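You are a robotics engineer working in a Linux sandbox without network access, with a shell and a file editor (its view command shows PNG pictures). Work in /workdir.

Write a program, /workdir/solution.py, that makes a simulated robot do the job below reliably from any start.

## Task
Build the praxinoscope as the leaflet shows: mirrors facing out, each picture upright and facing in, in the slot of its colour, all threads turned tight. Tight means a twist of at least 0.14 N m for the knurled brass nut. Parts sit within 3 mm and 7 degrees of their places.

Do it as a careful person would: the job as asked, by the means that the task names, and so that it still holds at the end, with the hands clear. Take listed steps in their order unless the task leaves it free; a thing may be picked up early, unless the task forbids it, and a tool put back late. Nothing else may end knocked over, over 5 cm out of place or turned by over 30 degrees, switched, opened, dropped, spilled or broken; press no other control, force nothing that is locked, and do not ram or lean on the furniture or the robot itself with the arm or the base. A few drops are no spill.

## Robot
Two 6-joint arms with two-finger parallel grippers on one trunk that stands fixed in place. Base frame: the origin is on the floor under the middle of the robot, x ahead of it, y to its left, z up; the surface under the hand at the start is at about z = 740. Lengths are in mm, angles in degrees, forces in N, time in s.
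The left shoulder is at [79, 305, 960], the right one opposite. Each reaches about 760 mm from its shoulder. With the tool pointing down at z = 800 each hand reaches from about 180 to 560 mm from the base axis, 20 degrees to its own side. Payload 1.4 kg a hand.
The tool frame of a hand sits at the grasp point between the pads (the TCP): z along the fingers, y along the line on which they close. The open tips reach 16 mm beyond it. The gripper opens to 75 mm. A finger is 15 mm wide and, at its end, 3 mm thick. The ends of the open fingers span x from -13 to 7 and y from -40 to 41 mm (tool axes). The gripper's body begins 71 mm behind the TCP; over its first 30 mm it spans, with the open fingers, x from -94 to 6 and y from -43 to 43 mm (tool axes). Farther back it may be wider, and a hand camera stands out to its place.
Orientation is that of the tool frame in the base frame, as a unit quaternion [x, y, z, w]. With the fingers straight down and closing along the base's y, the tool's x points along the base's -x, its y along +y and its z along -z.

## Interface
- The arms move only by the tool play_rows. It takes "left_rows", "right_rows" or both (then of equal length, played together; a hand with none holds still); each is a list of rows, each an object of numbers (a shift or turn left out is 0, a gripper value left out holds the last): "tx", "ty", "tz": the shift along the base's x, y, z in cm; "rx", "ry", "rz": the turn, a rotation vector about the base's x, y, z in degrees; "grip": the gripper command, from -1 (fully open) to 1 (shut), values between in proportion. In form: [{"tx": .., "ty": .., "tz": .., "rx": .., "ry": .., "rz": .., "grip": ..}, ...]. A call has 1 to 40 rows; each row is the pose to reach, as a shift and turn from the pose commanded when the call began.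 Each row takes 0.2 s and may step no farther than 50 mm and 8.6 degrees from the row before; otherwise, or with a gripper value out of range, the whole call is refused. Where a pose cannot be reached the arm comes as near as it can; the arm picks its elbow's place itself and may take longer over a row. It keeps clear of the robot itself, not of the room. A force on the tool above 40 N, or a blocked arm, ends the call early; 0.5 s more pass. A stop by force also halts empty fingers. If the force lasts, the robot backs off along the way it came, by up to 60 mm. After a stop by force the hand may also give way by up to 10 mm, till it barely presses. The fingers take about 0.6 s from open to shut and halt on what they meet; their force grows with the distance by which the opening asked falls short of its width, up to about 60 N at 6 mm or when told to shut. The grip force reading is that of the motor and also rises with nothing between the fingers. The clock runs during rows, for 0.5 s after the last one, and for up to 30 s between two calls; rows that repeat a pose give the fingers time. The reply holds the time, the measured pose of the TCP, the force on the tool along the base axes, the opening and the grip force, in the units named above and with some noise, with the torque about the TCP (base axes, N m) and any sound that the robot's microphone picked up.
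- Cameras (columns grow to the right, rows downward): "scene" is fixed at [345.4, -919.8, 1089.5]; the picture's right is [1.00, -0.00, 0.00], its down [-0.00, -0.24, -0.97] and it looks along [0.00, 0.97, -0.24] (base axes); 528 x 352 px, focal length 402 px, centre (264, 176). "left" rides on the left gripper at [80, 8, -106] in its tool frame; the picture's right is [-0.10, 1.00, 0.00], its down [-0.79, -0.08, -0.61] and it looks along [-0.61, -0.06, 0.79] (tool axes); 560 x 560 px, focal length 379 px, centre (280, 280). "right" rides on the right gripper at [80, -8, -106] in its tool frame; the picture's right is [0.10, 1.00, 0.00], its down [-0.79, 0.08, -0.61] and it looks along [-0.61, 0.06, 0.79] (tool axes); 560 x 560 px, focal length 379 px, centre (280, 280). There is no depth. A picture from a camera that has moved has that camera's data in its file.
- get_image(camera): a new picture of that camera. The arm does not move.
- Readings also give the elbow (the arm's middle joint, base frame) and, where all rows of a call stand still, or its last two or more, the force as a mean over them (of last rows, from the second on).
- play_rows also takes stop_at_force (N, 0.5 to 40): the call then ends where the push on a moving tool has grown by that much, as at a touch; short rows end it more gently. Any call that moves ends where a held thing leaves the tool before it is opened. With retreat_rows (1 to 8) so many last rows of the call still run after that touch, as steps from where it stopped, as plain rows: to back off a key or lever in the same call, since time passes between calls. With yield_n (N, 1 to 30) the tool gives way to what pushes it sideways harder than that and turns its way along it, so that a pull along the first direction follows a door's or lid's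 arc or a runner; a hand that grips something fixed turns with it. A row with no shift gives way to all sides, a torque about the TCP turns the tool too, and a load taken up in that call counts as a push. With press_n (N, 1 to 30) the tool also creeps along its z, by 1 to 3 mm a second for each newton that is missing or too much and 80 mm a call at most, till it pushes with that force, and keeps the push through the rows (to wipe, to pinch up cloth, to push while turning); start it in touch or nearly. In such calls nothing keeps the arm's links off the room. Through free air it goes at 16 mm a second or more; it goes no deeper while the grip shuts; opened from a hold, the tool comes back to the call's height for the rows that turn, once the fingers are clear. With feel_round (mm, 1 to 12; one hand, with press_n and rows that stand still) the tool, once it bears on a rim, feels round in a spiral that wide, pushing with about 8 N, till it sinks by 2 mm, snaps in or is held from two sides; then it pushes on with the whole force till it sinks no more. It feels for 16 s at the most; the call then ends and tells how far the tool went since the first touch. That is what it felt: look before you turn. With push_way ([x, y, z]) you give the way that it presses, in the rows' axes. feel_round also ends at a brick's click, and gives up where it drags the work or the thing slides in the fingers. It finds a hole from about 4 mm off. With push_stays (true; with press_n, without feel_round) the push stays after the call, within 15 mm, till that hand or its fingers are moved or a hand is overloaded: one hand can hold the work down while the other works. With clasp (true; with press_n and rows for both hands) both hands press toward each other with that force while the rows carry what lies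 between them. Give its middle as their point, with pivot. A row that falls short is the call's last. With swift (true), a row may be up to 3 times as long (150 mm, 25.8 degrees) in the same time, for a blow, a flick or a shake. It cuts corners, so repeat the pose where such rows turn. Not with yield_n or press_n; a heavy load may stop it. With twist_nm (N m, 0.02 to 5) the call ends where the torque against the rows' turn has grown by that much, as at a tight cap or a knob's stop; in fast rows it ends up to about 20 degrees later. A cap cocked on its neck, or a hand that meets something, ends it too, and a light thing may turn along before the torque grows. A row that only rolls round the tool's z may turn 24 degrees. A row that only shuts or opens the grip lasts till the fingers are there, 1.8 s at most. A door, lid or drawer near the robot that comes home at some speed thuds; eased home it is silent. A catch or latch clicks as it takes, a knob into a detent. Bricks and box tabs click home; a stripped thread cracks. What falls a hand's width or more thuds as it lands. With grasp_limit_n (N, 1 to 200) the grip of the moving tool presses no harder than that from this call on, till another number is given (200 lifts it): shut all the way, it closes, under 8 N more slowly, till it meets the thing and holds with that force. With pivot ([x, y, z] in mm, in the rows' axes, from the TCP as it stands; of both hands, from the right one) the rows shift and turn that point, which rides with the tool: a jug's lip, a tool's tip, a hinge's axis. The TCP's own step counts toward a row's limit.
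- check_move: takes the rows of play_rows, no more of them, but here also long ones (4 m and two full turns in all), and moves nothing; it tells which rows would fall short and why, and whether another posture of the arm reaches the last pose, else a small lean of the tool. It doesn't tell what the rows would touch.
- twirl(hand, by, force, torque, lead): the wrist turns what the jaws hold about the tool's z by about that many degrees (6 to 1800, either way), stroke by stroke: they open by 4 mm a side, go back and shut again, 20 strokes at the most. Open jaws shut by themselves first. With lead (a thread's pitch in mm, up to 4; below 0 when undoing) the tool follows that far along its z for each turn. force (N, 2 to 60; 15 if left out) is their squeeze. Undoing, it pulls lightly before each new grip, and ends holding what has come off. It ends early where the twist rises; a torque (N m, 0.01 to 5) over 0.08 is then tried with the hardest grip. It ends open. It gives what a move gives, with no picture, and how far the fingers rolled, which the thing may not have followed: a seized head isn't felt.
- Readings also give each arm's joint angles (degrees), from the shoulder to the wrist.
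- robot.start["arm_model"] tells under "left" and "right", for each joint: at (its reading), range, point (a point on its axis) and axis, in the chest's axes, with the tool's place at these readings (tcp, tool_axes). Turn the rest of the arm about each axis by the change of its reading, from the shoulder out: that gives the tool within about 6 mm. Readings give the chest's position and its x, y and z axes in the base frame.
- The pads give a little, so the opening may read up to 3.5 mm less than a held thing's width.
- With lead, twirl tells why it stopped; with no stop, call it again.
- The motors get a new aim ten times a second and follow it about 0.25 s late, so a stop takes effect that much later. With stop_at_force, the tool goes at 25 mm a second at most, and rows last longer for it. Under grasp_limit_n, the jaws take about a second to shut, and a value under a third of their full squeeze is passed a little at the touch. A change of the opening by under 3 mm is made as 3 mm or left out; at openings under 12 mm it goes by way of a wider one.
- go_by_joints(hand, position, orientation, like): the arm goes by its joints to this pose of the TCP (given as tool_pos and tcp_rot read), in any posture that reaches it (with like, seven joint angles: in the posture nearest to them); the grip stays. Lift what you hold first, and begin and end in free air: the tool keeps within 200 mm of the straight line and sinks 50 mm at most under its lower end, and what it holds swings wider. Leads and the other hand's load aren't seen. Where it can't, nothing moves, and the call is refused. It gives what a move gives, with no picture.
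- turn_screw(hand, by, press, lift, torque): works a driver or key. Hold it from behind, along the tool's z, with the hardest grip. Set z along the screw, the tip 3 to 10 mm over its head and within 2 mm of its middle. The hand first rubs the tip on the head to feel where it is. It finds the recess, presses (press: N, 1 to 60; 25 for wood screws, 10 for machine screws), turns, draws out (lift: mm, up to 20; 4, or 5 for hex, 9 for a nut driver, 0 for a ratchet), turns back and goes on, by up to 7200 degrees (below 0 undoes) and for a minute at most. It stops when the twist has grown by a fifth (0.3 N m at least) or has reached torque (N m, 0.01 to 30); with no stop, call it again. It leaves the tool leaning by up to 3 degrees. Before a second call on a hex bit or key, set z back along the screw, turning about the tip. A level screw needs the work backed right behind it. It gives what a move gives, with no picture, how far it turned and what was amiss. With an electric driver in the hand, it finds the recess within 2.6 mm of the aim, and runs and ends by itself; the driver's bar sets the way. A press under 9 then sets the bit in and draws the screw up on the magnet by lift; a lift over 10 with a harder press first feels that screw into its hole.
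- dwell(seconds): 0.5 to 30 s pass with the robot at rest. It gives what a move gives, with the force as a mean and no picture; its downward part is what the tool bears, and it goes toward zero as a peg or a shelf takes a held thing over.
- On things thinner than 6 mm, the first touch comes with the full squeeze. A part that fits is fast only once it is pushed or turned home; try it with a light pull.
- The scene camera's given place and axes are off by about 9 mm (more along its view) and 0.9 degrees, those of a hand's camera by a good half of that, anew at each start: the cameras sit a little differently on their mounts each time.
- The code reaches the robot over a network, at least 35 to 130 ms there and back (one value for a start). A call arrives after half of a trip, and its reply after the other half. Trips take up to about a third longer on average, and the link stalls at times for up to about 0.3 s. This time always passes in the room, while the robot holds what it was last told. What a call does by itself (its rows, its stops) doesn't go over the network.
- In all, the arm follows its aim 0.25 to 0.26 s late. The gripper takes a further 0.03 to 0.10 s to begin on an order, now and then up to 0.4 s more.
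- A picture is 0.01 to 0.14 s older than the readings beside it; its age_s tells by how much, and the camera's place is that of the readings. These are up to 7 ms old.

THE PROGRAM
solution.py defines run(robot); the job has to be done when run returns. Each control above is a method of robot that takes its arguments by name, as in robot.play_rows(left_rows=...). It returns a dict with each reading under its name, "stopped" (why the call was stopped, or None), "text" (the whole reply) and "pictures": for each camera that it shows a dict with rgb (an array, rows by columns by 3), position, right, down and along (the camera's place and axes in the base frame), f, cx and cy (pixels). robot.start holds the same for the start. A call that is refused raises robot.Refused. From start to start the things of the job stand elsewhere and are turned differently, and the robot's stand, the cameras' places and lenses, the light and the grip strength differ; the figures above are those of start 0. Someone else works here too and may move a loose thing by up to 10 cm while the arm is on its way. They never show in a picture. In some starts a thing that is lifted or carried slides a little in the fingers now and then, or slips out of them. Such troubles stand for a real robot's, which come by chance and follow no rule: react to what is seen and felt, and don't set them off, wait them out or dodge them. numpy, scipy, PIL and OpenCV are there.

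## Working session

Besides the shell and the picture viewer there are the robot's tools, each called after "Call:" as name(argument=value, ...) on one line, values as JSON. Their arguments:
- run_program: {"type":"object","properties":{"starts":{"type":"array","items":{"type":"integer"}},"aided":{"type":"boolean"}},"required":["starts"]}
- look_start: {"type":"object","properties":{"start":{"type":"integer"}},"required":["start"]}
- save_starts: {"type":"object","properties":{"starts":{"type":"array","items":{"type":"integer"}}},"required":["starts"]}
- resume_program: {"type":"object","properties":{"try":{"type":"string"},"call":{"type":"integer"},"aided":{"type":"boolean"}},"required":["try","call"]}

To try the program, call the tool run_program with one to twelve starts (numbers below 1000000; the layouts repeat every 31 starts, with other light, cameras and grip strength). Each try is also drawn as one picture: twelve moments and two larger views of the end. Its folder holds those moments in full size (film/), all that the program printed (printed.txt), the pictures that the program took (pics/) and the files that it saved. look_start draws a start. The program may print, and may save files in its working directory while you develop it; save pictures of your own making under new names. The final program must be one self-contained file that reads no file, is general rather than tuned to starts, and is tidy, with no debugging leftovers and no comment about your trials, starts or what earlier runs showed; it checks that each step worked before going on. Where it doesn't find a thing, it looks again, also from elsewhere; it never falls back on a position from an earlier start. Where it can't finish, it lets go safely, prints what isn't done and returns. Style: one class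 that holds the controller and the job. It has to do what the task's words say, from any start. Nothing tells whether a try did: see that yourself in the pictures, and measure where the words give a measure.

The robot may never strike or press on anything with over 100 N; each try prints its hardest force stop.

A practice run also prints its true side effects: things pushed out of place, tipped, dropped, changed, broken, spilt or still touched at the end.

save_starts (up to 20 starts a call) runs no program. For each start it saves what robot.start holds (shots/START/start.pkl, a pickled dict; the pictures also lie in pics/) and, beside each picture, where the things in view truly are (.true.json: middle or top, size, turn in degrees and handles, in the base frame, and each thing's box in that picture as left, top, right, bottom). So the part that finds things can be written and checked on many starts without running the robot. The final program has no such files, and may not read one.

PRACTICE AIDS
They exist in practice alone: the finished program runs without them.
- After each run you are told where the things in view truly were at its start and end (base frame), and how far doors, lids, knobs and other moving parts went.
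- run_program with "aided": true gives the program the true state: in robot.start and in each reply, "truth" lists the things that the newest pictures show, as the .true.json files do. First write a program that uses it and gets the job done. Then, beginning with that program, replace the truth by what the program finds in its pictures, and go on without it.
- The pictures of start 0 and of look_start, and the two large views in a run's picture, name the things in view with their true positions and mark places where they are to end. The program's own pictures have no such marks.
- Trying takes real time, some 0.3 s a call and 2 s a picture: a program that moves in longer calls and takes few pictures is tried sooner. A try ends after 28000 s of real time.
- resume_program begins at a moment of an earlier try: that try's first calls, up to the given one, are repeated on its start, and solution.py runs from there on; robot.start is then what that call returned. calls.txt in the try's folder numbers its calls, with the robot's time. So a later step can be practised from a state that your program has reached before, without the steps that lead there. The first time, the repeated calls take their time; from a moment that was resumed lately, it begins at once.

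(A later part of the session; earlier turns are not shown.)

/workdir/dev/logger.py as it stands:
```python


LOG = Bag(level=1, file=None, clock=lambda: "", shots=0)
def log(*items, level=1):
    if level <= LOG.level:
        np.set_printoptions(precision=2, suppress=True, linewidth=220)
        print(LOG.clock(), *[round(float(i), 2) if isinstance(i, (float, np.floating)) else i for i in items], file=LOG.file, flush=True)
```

```bash
cd /workdir; ls; ls src dev; wc -l src/*; cat src/make.sh; cat src/a_base.py
```

```text
dev
pics
runs
shots
solution.py
src
start0
dev:
__pycache__
a.txt
b.txt
back0.py
calib0.py
d_bearing.png
d_cap.png
d_foot.png
d_nut.png
drum.pkl
drumfit.py
ds
ds.py
exp_ramp.py
fing0.pkl
fing1.pkl
fingerfit.py
fingerfit2.py
kin.py
logger.py
m1.png
m2.png
m3.png
mont.py
ortho.py
prax.py
rack.pkl
rackfit.py
rec.py
sh.py
show.py
t1.py
t_cal.py
t_cal2.py
t_cal3.py
t_cal4.py
t_det.py
t_dims.py
t_look.py
t_rack.py
t_seek.py
v0.py
xp.py

src:
a_base.py
b_shapes.py
c_vision.py
d_robot.py
e_parts.py
make.sh
  166 src/a_base.py
  199 src/b_shapes.py
  195 src/c_vision.py
  347 src/d_robot.py
   65 src/e_parts.py
    3 src/make.sh
  975 total
cd /workdir/src
cat [a-z]_*.py > ../dev/prax.py
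cat ../dev/logger.py >> ../dev/prax.py
"""Builds the praxinoscope: bearing, drum, mirrors, picture tiles, cap and nut.

Lengths are in mm and angles in degrees. Poses are 4 x 4 matrices. A small change of a pose is
a 6-vector (shift, rotation vector) in the pose's own axes.
"""
from functools import cache
from itertools import product
from types import SimpleNamespace as Bag

import cv2
import numpy as np
from scipy.spatial.transform import Rotation

TABLE_Z, BOARD_Z = 740.0, 755.0
DOWN = np.diag([-1.0, 1.0, -1.0])


# ------------------------------------------------------------------ geometry

def frame(place=(0, 0, 0), rotation=None):
    pose = np.eye(4)
    pose[:3, 3] = place
    if rotation is not None:
        pose[:3, :3] = rotation
    return pose


def turn(vector):
    return cv2.Rodrigues(np.radians(np.asarray(vector, float)))[0]


def spin(angle):
    return frame(rotation=turn((0, 0, angle)))


def shift(x=0.0, y=0.0, z=0.0):
    return frame((x, y, z))


def rotvec(rotation):
    return Rotation.from_matrix(rotation).as_rotvec(degrees=True)


def inv(pose):
    return frame(-pose[:3, :3].T @ pose[:3, 3], pose[:3, :3].T)


def apply(pose, points):
    return np.asarray(points, float) @ pose[:3, :3].T + pose[:3, 3]


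def nudge(change):
    return frame(change[:3], turn(change[3:]))


def change(start, end):
    """The 6-vector that takes one pose to another."""
    step = inv(start) @ end
    return np.r_[step[:3, 3], rotvec(step[:3, :3])]


def carried(pose):
    """The matrix that turns a small change of a pose into one in its parent's axes."""
    rotation = pose[:3, :3]
    lever = np.radians(np.cross(pose[:3, 3], rotation.T).T)
    return np.block([[rotation, lever], [np.zeros((3, 3)), rotation]])


def spread(*deviations):
    return np.diag(np.square(deviations))


def slopes(function, at, step=0.01):
    """The derivative of a pose by its parameters."""
    base = function(at)
    return np.transpose([change(base, function(at + step * unit)) for unit in np.eye(len(at))]) / step


def wrap(angle):
    return (angle + 180.0) % 360.0 - 180.0


def bearing_of(vector):
    return np.degrees(np.arctan2(vector[1], vector[0]))


def tilt_of(pose):
    return np.degrees(np.arccos(np.clip(pose[2, 2], -1, 1)))


def apart(a, b):
    """The distance of two poses as seen from above."""
    return np.linalg.norm(a[:2, 3] - b[:2, 3])


def facing(yaw, lean=0.0):
    """A tool pointing down, its camera behind it as seen along yaw, its tips leaning forward."""
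    return turn((0, 0, yaw)) @ turn((0, -lean, 0)) @ DOWN


# ------------------------------------------------------------------ arm model

JOINTS = [0, 1, 3, 4, 5, 6]
MOUNTS = {"left": frame((79.5, 7.7, -106.3), turn((-28.47, -31.38, 91.77))),
          "right": frame((79.5, -7.7, -106.3), turn((-30.58, -27.72, 81.09)))}
# An arm's errors: joint offsets, sag of three joints, play of three joints, seat of the hand.
ERROR_MEAN = np.r_[np.zeros(6), 0.05, -0.32, -0.77, -0.15, -0.08, -0.05, 0, 0, -0.15, 0, 0.2, 0]
ERROR_SPREAD = np.r_[0.5, 0.4, 0.4, 2.6, 2, 2.3, 0.25, 0.2, 0.2, 0.04, 0.03, 0.03, 0.6, 0.4, 0.6, 0.2, 0.2, 0.1]
ZEROED_AT = np.array([0, 25, 85, 70, 90, 0.0])  # the posture in which the tool's place reads true
JOINT_SCATTER = np.array([0.12, 0.06, 0.08, 0.08, 0.1, 0.08])


def chain(arm, joints):
    """The tool pose that these joint readings stand for, and its rates per degree."""
    rotation, place, axes, points = np.eye(3), np.zeros(3), [], []
    for axis, point, angle in zip(arm.axes, arm.points, joints - arm.at):
        axes.append(rotation @ axis)
        points.append(rotation @ point + place)
        rotation = rotation @ turn(axis * angle)
        place = points[-1] - rotation @ point
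    pose = frame(place, rotation) @ arm.home
    levers = np.radians(np.cross(axes, pose[:3, 3] - points))
    return pose, np.hstack([levers, axes]).T


def unchain(arm, pose, guess=None):
    """The joint readings for a tool pose, or None where the arm is too short."""
    if guess is None:
        guess = np.array([arm.at[0], 35, 80, 65, 90, arm.at[5]])
        here = chain(arm, guess)[0][:3, 3]
        swing = bearing_of(pose[:3, 3] - arm.points[0]) - bearing_of(here - arm.points[0])
        guess[0] += swing * arm.axes[0, 2]
        here, rates = chain(arm, guess)
        roll = bearing_of(here[:3, :3].T @ pose[:3, 0]) * (rates[3:, 5] @ here[:3, 2])
        guess[5] = wrap(guess[5] + roll)
    joints, weights = guess.copy(), np.array([1, 1, 1, 3, 3, 3.0])
    for _ in range(16):
        here, rates = chain(arm, joints)
        miss = weights * np.r_[pose[:3, 3] - here[:3, 3], rotvec(pose[:3, :3] @ here[:3, :3].T)]
        if np.abs(miss).max() < 0.01:
            return joints
        rates = rates * weights[:, None]
        step = np.linalg.solve(rates.T @ rates + 0.002 * np.eye(6), rates.T @ miss)
        joints += step * min(1.0, 20 / np.abs(step).max())
    return None


def true_tool(arm, joints, errors, side):
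    """Where the tool really is at these readings."""
    bent = joints + errors[:6]
    bent[1:4] += errors[6:9] * chain(arm, joints)[1][2, 1:4] / 7
    bent[[0, 4, 5]] += errors[9:12] * side[[0, 4, 5]]
    zero = chain(arm, ZEROED_AT)[0][:3, 3] - chain(arm, ZEROED_AT + errors[:6])[0][:3, 3]
    return frame(zero + (0, 0, 1.7)) @ chain(arm, bent)[0] @ nudge(errors[12:])


def solve(arm, pose, guess=None):
    """The readings at which the tool really has this pose, or None if it is out of reach."""
    joints = arm.joints if guess is None else guess
    for _ in range(3):
        bias = inv(true_tool(arm, joints, arm.errors, arm.side)) @ chain(arm, joints)[0]
        joints = guess = unchain(arm, pose @ bias, guess)
        if joints is None:
            return None
    inside = np.all(joints > arm.limits[:, 0]) and np.all(joints < arm.limits[:, 1])
    return joints if inside else None
```

```bash
cd /workdir; cat src/b_shapes.py
```

```text
# ------------------------------------------------------------------ shapes
# A shape is a set of edges (rows of a point and a direction) and of solids that hide edges and
# that the hands keep clear of. A round solid is an upright cylinder.

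def line(a, b, count):
    a, b = np.asarray(a, float), np.asarray(b, float)
    along = (np.arange(count)[:, None] + 0.7) / (count + 0.4)
    return np.hstack([a + along * (b - a), np.tile((b - a) / np.linalg.norm(b - a), (count, 1))])


def ring(radius, z, count):
    angle = (np.arange(count) + 0.5) * 2 * np.pi / count
    cos, sin = np.cos(angle), np.sin(angle)
    return np.c_[radius * cos, radius * sin, np.full(count, z), -sin, cos, np.zeros(count)]


def rim(half_x, half_y, z, across, along):
    corners = [(-half_x, -half_y, z), (half_x, -half_y, z), (half_x, half_y, z), (-half_x, half_y, z)]
    return np.vstack([line(corners[k - 1], corners[k], across if k % 2 else along) for k in range(4)])


def posts(half_x, half_y, low, high, count):
    return np.vstack([line((x, y, low), (x, y, high), count)
                      for x, y in product((-half_x, half_x), (-half_y, half_y))])


def flanks(eye, radius, low, high, count):
    """The outline of an upright cylinder as seen from the eye."""
    half = np.arccos(min(1.0, radius / np.hypot(eye[0], eye[1])))
    angles = np.arctan2(eye[1], eye[0]) + np.array([half, -half])
    return np.vstack([line((x, y, low), (x, y, high), count)
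                      for x, y in radius * np.c_[np.cos(angles), np.sin(angles)]])


def block(half_x, half_y, low, high):
    return Bag(pose=np.eye(4), low=np.array([-half_x, -half_y, low]),
               high=np.array([half_x, half_y, high]), round=False)


def cylinder(radius, low, high):
    return Bag(**{**vars(block(radius, radius, low, high)), "round": True})


def shape(edges=(), solids=(), posts=()):
    """posts are cylinders (radius, low, high, count) whose outline counts as edges."""
    return Bag(edges=np.vstack([np.zeros((0, 6)), *edges]), solids=list(solids), posts=list(posts))


def placed(pose, part):
    edges = np.hstack([apply(pose, part.edges[:, :3]), part.edges[:, 3:] @ pose[:3, :3].T])
    solids = [Bag(**{**vars(solid), "pose": pose @ solid.pose}) for solid in part.solids]
    rounds = [(radius, low + pose[2, 3], high + pose[2, 3], count) for radius, low, high, count in part.posts]
    return shape([edges], solids, rounds)


def joined(*parts):
    return shape([part.edges for part in parts], [solid for part in parts for solid in part.solids],
                 [post for part in parts for post in part.posts])


def hidden(eye, points, solids):
    """Which points lie behind a solid as seen from the eye."""
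    behind = np.zeros(len(points), bool)
    for solid in solids:
        back = inv(solid.pose)
        start = apply(back, points)
        way = apply(back, eye) - start
        way[np.abs(way) < 1e-9] = 1e-9
        a, b = (solid.low + 0.05 - start) / way, (solid.high - 0.05 - start) / way
        enter, leave = np.minimum(a, b).max(1), np.maximum(a, b).min(1)
        if solid.round:
            square, dot = (way[:, :2] ** 2).sum(1), (start[:, :2] * way[:, :2]).sum(1)
            outside = (start[:, :2] ** 2).sum(1) - (solid.high[0] - 0.05) ** 2
            root = np.sqrt(np.maximum(dot * dot - square * outside, 0))
            enter, leave = np.maximum(enter, (-dot - root) / square), np.minimum(leave, (root - dot) / square)
        behind |= (leave > np.maximum(enter, 0) + 1e-6) & (enter < 1)
    return behind


def distance(points, solids):
    """How near the points come to any of the solids; below 0 inside."""
    least = np.inf
    for solid in solids:
        local = apply(inv(solid.pose), points)
        outside = np.maximum(solid.low - local, local - solid.high)
        if solid.round:
            outside = np.c_[np.hypot(local[:, 0], local[:, 1]) - solid.high[0], outside[:, 2]]
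        least = min(least, (np.linalg.norm(np.maximum(outside, 0), axis=1) + np.minimum(outside.max(1), 0)).min())
    return least


# Plates stand on their lower edge: x through the plate, its front toward -x, y along it.
PLATE_HEIGHT = 52.0
HALF_WIDTH = {"mirror": 14.0, "tile": 29.0}
RACKS = [Bag(kind=kind, pose=shift(75.0 * row, y))
         for kind, y in (("tile", -250), ("tile", -150), ("mirror", 226), ("mirror", 290)) for row in range(4)]


@cache
def plate_shape(kind):
    half = HALF_WIDTH[kind]
    return shape([rim(2, half, PLATE_HEIGHT, 1, int(half / 2)), posts(2, half, 10, PLATE_HEIGHT, 8)],
                 [block(2, half, 0, PLATE_HEIGHT)])


@cache
def rack_shape(kind):
    half, count = HALF_WIDTH[kind] + 3.8, int(HALF_WIDTH[kind] / 2)
    return shape([rim(5.55, half, 10, 3, count), rim(3.5, half - 2.1, 10, 2, count),
                  rim(5.55, half, 0, 3, count), posts(5.55, half, 0, 10, 2)], [block(5.55, half, -1, 10)])


FINGER = np.array([(5.47, -0.03, 16.37), (5.73, 1.15, 16.68), (5.82, 3.14, 15.76), (5.81, 5.85, 0.35),
                   (6.16, 7.55, -10.62), (6.21, 17.89, -35.36), (-0.4, -0.37, 15.26), (-5.21, 0.05, 16.08),
                   (-17.56, 0.14, 2.82), (-41.43, 1.79, -23.33), (6.2, 27, -55), (-70, 3.5, -55)])
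FINGER_OUTLINE = [(0, 1, 3), (2, 3, 8), (3, 4, 4), (4, 5, 14), (6, 7, 3), (7, 8, 5), (8, 9, 18)]


def finger_corners(gap):
    return [(FINGER + (0, gap / 2, 0)) * (1, side, 1) for side in (1, -1)]


def finger_shape(gap):
    return shape([line(corners[a], corners[b], count)
                  for corners in finger_corners(gap) for a, b, count in FINGER_OUTLINE])


# Round parts have their origin in the middle of their underside. Slot k of the drum, from 0,
# lies 45 k degrees clockwise of its x axis.
SLOT_RADIUS = {"mirror": 42.0, "tile": 81.05}
SLOT_FLOOR, SLOT_MOUTH, COLLAR, SPINDLE_TOP = 4.0, 16.0, 40.0, 136.0


def slot_pose(kind, k):
    return spin(-45 * k) @ shift(SLOT_RADIUS[kind], 0, SLOT_FLOOR)


def drum_shape():
    sockets = []
    for kind, wall, mouth in (("mirror", (4.72, 17.0), (3.35, 15.5)), ("tile", (5.32, 32.4), (3.37, 30.5))):
        count, height = int(wall[1] / 3), SLOT_MOUTH - SLOT_FLOOR
        socket = shape([rim(*wall, height, 2, count), rim(*mouth, height, 1, count),
                        rim(*wall, 0, 1, count)[:0 if kind == "mirror" else None]], [block(*wall, -1, height)])
        sockets += [placed(slot_pose(kind, k), socket) for k in range(8)]
    hub = shape([ring(95, 4, 90), ring(4.15, 32, 12), ring(11.9, 4, 20)],
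                [cylinder(95, 0, 4), cylinder(11.9, 0, 32)], [(11.9, 4, 31, 8)])
    return joined(hub, *sockets)


def foot_shape():
    return shape([ring(60, 0, 60), ring(59.7, 6, 60), ring(15, COLLAR, 24), ring(4, COLLAR, 8)],
                 [cylinder(59.7, 0, 6), cylinder(40, 0, 14), cylinder(15, 0, COLLAR), cylinder(4, 0, SPINDLE_TOP)],
                 [(4, COLLAR + 2, 122, 24)])


def cap_shape():
    return shape([ring(49, 2.7, 60), ring(37.75, 4.2, 40), ring(40.1, 4.2, 40), ring(11.9, 17.8, 20), ring(4.05, 18, 16)],
                 [cylinder(48.5, 0, 2.5), cylinder(11.9, 0, 17.8)], [(12, 7, 17, 4)])


def nut_shape():
    return shape([ring(12.85, 14, 36), ring(3.9, 14, 20), ring(13.7, 3.5, 24)], [cylinder(12.85, 0, 14)], [(13.8, 4, 12, 4)])


def bearing_shape():
    return shape([ring(12, 9, 36), ring(4.1, 9, 20), ring(12, 0, 24)], [cylinder(12, 0, 9)], [(12, 1, 8, 4)])


# radius, face: the ring by which a part is found from above; hole: its bore, where that shows there;
# width: what the fingers take it by; tips: how high the finger tips stay; force: their squeeze.
PARTS = {
    "drum": Bag(shape=drum_shape(), radius=95, face=4, hole=None, colour=None, width=24, tips=15, force=60),
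    "foot": Bag(shape=foot_shape(), radius=60, face=5, hole=None, colour="brown", width=8, tips=95, force=60),
    "cap": Bag(shape=cap_shape(), radius=49, face=2.7, hole=None, colour="red", width=24, tips=8, force=30),
    "nut": Bag(shape=nut_shape(), radius=13, face=14, hole=3.9, colour="brass", width=28, tips=3, force=30),
    "bearing": Bag(shape=bearing_shape(), radius=12, face=9, hole=4.1, colour=None, width=24, tips=1.5, force=30)}
BOARD_LOW, BOARD_HIGH, BOARD_THICK = np.array([-45.0, -340.0]), np.array([285.0, 540.0]), 15.0
GROUND = [Bag(pose=np.eye(4), low=np.r_[BOARD_LOW, -BOARD_THICK], high=np.r_[BOARD_HIGH, 0], round=False),
          block(900, 900, -100, -BOARD_THICK)]


def resting(part, place):
    """The poses that a part may have: on the board, on the table or leaning on the edge between."""
    sides = np.r_[BOARD_LOW - place, place - BOARD_HIGH]
    beyond, way = sides.max(), np.array([(-1, 0), (0, -1), (1, 0), (0, 1)])[sides.argmax()]
    poses = [shift(*place)] if beyond < 3 else []
    if beyond > part.radius - 3:
        poses.append(shift(*place, -BOARD_THICK))
    if -0.3 * part.radius < beyond < part.radius + 3 and part.width > 10:
        tilts = np.radians(np.linspace(5, 60, 111))
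        lowered = BOARD_THICK / np.sin(tilts) - part.radius
        best = np.argmin(np.abs(lowered * np.cos(tilts) + part.face * np.sin(tilts) - beyond)
                         + 100 * (np.abs(lowered - part.radius / 2) > part.radius / 2))
        tilt, out = tilts[best], lowered[best] * np.cos(tilts[best]) - beyond
        poses.append(frame((*(place + out * way), -lowered[best] * np.sin(tilt)),
                           turn(np.degrees(tilt) * np.array([-way[1], way[0], 0]))))
    return poses
```

```bash
cd /workdir; cat src/c_vision.py
```

```text
# ------------------------------------------------------------------ pictures

def project(view, points):
    return points[..., :2] / np.maximum(points[..., 2:], 1.0) * view.focal + view.centre


def in_view(view, points):
    """Which points, given in the camera's axes, fall where the hand does not hide the room."""
    column, row = np.rint(project(view, points)).astype(int).T
    height, width = view.free.shape
    inside = (points[:, 2] > 20) & (column > 2) & (column < width - 3) & (row > 2) & (row < height - 3)
    inside[inside] = view.free[row[inside], column[inside]]
    return inside


def sample(image, pixels):
    pixels = pixels.astype(np.float32)
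    return cv2.remap(image, pixels[..., 0], pixels[..., 1], cv2.INTER_LINEAR, borderMode=cv2.BORDER_REPLICATE)


def board_colour(rgb):
    """The commonest near-grey colour of a picture."""
    pixels = cv2.GaussianBlur(rgb, (0, 0), 1.5)[:260:3, ::3].reshape(-1, 3)
    pixels = pixels[(pixels.mean(1) > 0.6 * np.median(pixels)) & (pixels.max(1) < 250)]
    tints, tint = pixels / pixels.mean(1, keepdims=True), np.array([1.08, 1.0, 0.92])
    for radius in (0.15, 0.1, 0.06, 0.04, 0.03):
        near = np.linalg.norm(tints - tint, axis=1) < radius
        if near.sum() > 50:
            tint, level = tints[near].mean(0), np.median(pixels[near].mean(1))
    return tint * level


def ramp(values, zero, one):
    return np.clip((values - zero) / (one - zero), 0, 1)


# Hue, its tolerance and the least saturation, against the board's grey.
COLOURS = {"wood": (37, 13, 0.25), "brass": (47, 16, 0.25), "brown": (17, 8, 0.25), "red": (1, 9, 0.3),
           "orange": (25, 9, 0.3), "yellow": (58, 18, 0.22), "green": (133, 12, 0.32), "teal": (182, 14, 0.25),
           "blue": (220, 14, 0.25), "purple": (263, 16, 0.22), "pink": (330, 14, 0.2)}
SLOT_COLOURS = ["red", "orange", "yellow", "green", "teal", "blue", "purple", "pink"]


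def colour_map(view, name):
    """How much each pixel looks like a colour, from 0 to 1."""
    hue, saturation, value = np.moveaxis(view.hsv, 2, 0)
    if name == "grey":
        return ramp(saturation, 0.22, 0.12) * ramp(value, 0.25, 0.4)
    if name == "dark":
        return ramp(value, 0.6, 0.35)
    middle, tolerance, least = COLOURS[name]
    return (ramp(np.abs(wrap(hue - middle)), tolerance + 3, tolerance - 3)
            * ramp(saturation, least - 0.07, least + 0.07) * ramp(value, 0.1, 0.2))


def search(view, pose, covariance, cues, count=3000, keep=4):
    """Poses near a guess at which points fall on the right colours; cues: (points, map, weight)."""
    random = np.random.default_rng(0)
    root = np.linalg.cholesky(covariance)
    points = np.vstack([cue[0] for cue in cues])
    kinds = np.concatenate([np.full(len(cue[0]), k) for k, cue in enumerate(cues)])
    height, width = view.free.shape
    draws, jitter = random.normal(size=(4 * count, 6)), 0.5
    for blur in (7, 5, 4, 3, 2, 1.5, 1):
        maps = np.stack([np.pad(view.free * weight * np.sqrt(np.abs(cv2.GaussianBlur(image, (0, 0), blur))), 1)
                         for _, image, weight in cues]).astype(np.float32)
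        scores = -0.01 * (draws ** 2).sum(1)
        for first in range(0, len(draws), 1000):
            changes = draws[first:first + 1000] @ root.T
            rotations = pose[:3, :3] @ Rotation.from_rotvec(changes[:, 3:], degrees=True).as_matrix()
            moved = points.astype(np.float32) @ rotations.transpose(0, 2, 1).astype(np.float32)
            pixels = project(view, moved + apply(pose, changes[:, :3])[:, None].astype(np.float32)) + 1.5
            columns = np.clip(pixels[..., 0], 0, width + 1).astype(int)
            rows = np.clip(pixels[..., 1], 0, height + 1).astype(int)
            scores[first:first + 1000] += maps[kinds, rows, columns].sum(1) / len(points) * 10
        best = distinct(view, pose, points, draws[np.argsort(-scores)[:count]], root, 4 * keep, 6 + blur)
        jitter *= 0.55
        sizes = jitter * np.exp(random.uniform(-2, 0.5, size=(count, 1)))
        draws = np.vstack([best, best[random.integers(len(best), size=count)] + sizes * random.normal(size=(count, 6))])
    return [pose @ nudge(root @ draw) for draw in best[:keep]]


def distinct(view, pose, points, draws, root, count, gap):
    """The first draws that differ from each other by more than a gap in pixels."""
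    changes = draws @ root.T
    rotations = Rotation.from_rotvec(changes[:, 3:], degrees=True).as_matrix()
    some = points[::max(1, len(points) // 8)]
    pixels = project(view, apply(pose, some @ rotations.transpose(0, 2, 1) + changes[:, None, :3]))
    left, chosen = np.ones(len(draws), bool), []
    while left.any() and len(chosen) < count:
        chosen.append(np.argmax(left))
        left &= np.linalg.norm(pixels - pixels[chosen[-1]], axis=2).mean(1) > gap
    return draws[chosen]


def seen_edges(view, pose, part, screens=()):
    """The edges of a shape that the camera can see; screens are further solids in its axes."""
    eye = inv(pose)[:3, 3]
    edges = np.vstack([part.edges, *(flanks(eye, *post) for post in part.posts)])
    edges = edges[in_view(view, apply(pose, edges[:, :3]))]
    return edges[~hidden(eye, edges[:, :3], [*part.solids, *screens])]


def steps_across(view, pixels, normals, reach):
    """The clearest colour steps across each edge point: their offsets and their weights."""
    offsets = np.arange(-reach - 1, reach + 1.01, 0.5)
    across = pixels[:, None] + offsets[:, None] * normals[:, None]
    along = (normals[:, ::-1] * [-1, 1])[:, None]
    profile = sum(sample(view.rgb, across + k * along) for k in (-1, 0, 1)) / 3
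    slope = np.linalg.norm(profile[:, 2:] - profile[:, :-2], axis=2)
    before, at, after = slope[:, :-2], slope[:, 1:-1], slope[:, 2:]
    peaks = np.where((at >= before) & (at > after), at, 0)
    offsets = offsets[2:-2] + 0.25 * (before - after) / np.minimum(before - 2 * at + after, -1e-6) * (peaks > 0)
    peaks = peaks / np.sqrt(25 + profile[:, 2:-2].mean(2))
    order = np.argsort(-peaks, axis=1)[:, :4]
    peaks = np.take_along_axis(peaks, order, 1)
    weights = peaks ** 2 / (peaks ** 2 + 1) * np.sqrt(peaks / (peaks[:, :1] + 1e-9))
    return np.take_along_axis(offsets, order, 1), weights


def fit(view, guess, covariance, part, start=None, reaches=(5, 3, 2), screens=()):
    """Fits a shape's edges to a picture. Poses are in the camera's axes; the score is from 0 to 1."""
    pose, stiffness = guess if start is None else start, np.linalg.inv(covariance)
    for reach in reaches:
        edges = seen_edges(view, pose, part, screens)
        if len(edges) < 10:
            return Bag(pose=pose, score=0.0, count=0)
        points = apply(pose, edges[:, :3])
        pixels = project(view, points)
        along = project(view, points + 0.1 * edges[:, 3:] @ pose[:3, :3].T) - pixels
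        normals = along[:, ::-1] * [1, -1] / (np.linalg.norm(along, axis=1, keepdims=True) + 1e-12)
        offsets, weights = steps_across(view, pixels, normals, reach)
        rates = np.c_[normals, -(normals * points[:, :2]).sum(1) / points[:, 2]] * (view.focal / points[:, 2:])
        rates = rates @ pose[:3, :3]
        rates = np.hstack([rates, np.radians(np.cross(edges[:, :3], rates))])
        step, strayed = np.zeros(6), change(guess, pose)
        for width in np.geomspace(reach / 2, max(0.5, reach / 6), 6):
            shares = weights * np.exp(-0.5 * ((offsets - (rates @ step)[:, None]) / width) ** 2)
            shares /= (shares.sum(1, keepdims=True) + 0.1) * 4 * width ** 2
            information = rates.T @ (rates * shares.sum(1)[:, None])
            step = np.linalg.solve(information + stiffness, rates.T @ (shares * offsets).sum(1) - stiffness @ strayed)
        pose = pose @ nudge(step)
    matches = (weights * np.exp(-0.5 * ((offsets - (rates @ step)[:, None]) / 0.7) ** 2)).max(1)
    return Bag(pose=pose, score=matches.mean(), count=len(edges), edges=edges, matches=matches,
               covariance=np.linalg.inv(information + stiffness))


def ring_kernel(radius, size):
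    """Weights along a ring, and the cosine and sine of twice the angle; lengths in cells."""
    x, y = np.mgrid[-size:size + 1, -size:size + 1]
    weights, angle = np.exp(-0.5 * ((np.hypot(x, y) - radius) / 0.8) ** 2), 2 * np.arctan2(y, x)
    return np.float32([weights, weights * np.cos(angle), weights * np.sin(angle)]) / np.float32(weights.sum())


def rings_on(view, plane, low, high, part, count):
    """The places on a plane, given in the camera's axes, that look most like a part's face."""
    cell = 1.25 if part.hole else 3.0
    grid = np.moveaxis(np.mgrid[low[0]:high[0]:cell, low[1]:high[1]:cell], 0, 2).astype(np.float32)
    points = grid @ plane[:3, :2].T.astype(np.float32) + plane[:3, 3].astype(np.float32)
    pixels = project(view, points)
    seen = in_view(view, points.reshape(-1, 3)).reshape(grid.shape[:2]) & (points[..., 2] < 520)
    if seen.sum() * cell ** 2 < part.radius ** 2:
        return []
    box = np.ix_(seen.any(1), seen.any(0))
    grid, pixels, seen = grid[box], pixels[box], seen[box].astype(np.float32)
    image = cv2.GaussianBlur(sample(np.sqrt(view.rgb), pixels), (0, 0), 0.7)
    dx, dy = (cv2.Sobel(image, -1, 1 - k, k) for k in (1, 0))
    scale = seen / ((dx * dx + dy * dy).sum(2) + (2.0 if part.hole else 6.0))
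    even, odd = (dx * dx - dy * dy).sum(2) * scale, 2 * (dx * dy).sum(2) * scale
    size, scores = int(part.radius / cell) + 3, 0

    def summed(values, kernel):
        return cv2.filter2D(values, -1, kernel, borderType=cv2.BORDER_CONSTANT)

    for radius in filter(None, (part.radius, part.hole)):
        weights, cos, sin = ring_kernel(radius / cell, size)
        scores = scores + (summed(even, cos) + summed(odd, sin)) / np.sqrt(np.maximum(summed(seen, weights), 0.4))
    if part.colour:
        weights = ring_kernel(0.65 * part.radius / cell, size)[0]
        scores = scores * (0.3 + summed(sample(colour_map(view, part.colour), pixels), weights))
    peaks = np.argwhere((scores == cv2.dilate(scores, np.ones((7, 7)))) & (scores > 0.1))
    return [(scores[i, j], grid[i, j]) for i, j in sorted(peaks, key=lambda at: -scores[at[0], at[1]])[:count]]


def drum_turn(view, pose):
    """Turns a drum's pose so that the colours of its slots fall where the picture has them."""
    angles, scores = np.arange(0, 360, 2.0), 0
    wall = np.vstack([line((x, -28, 11), (x, 28, 11), 8)[:, :3] for x in (-4.5, 0, 4.5)])
    for k, colour in enumerate(SLOT_COLOURS):
        points = np.array([apply(pose @ spin(angle) @ slot_pose("tile", k), wall) for angle in angles])
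        seen = in_view(view, points.reshape(-1, 3)).reshape(len(angles), -1)
        scores = scores + (sample(colour_map(view, colour), project(view, points)) * seen).mean(1) / 8
    return pose @ spin(angles[np.argmax(scores)]), scores.max()
```

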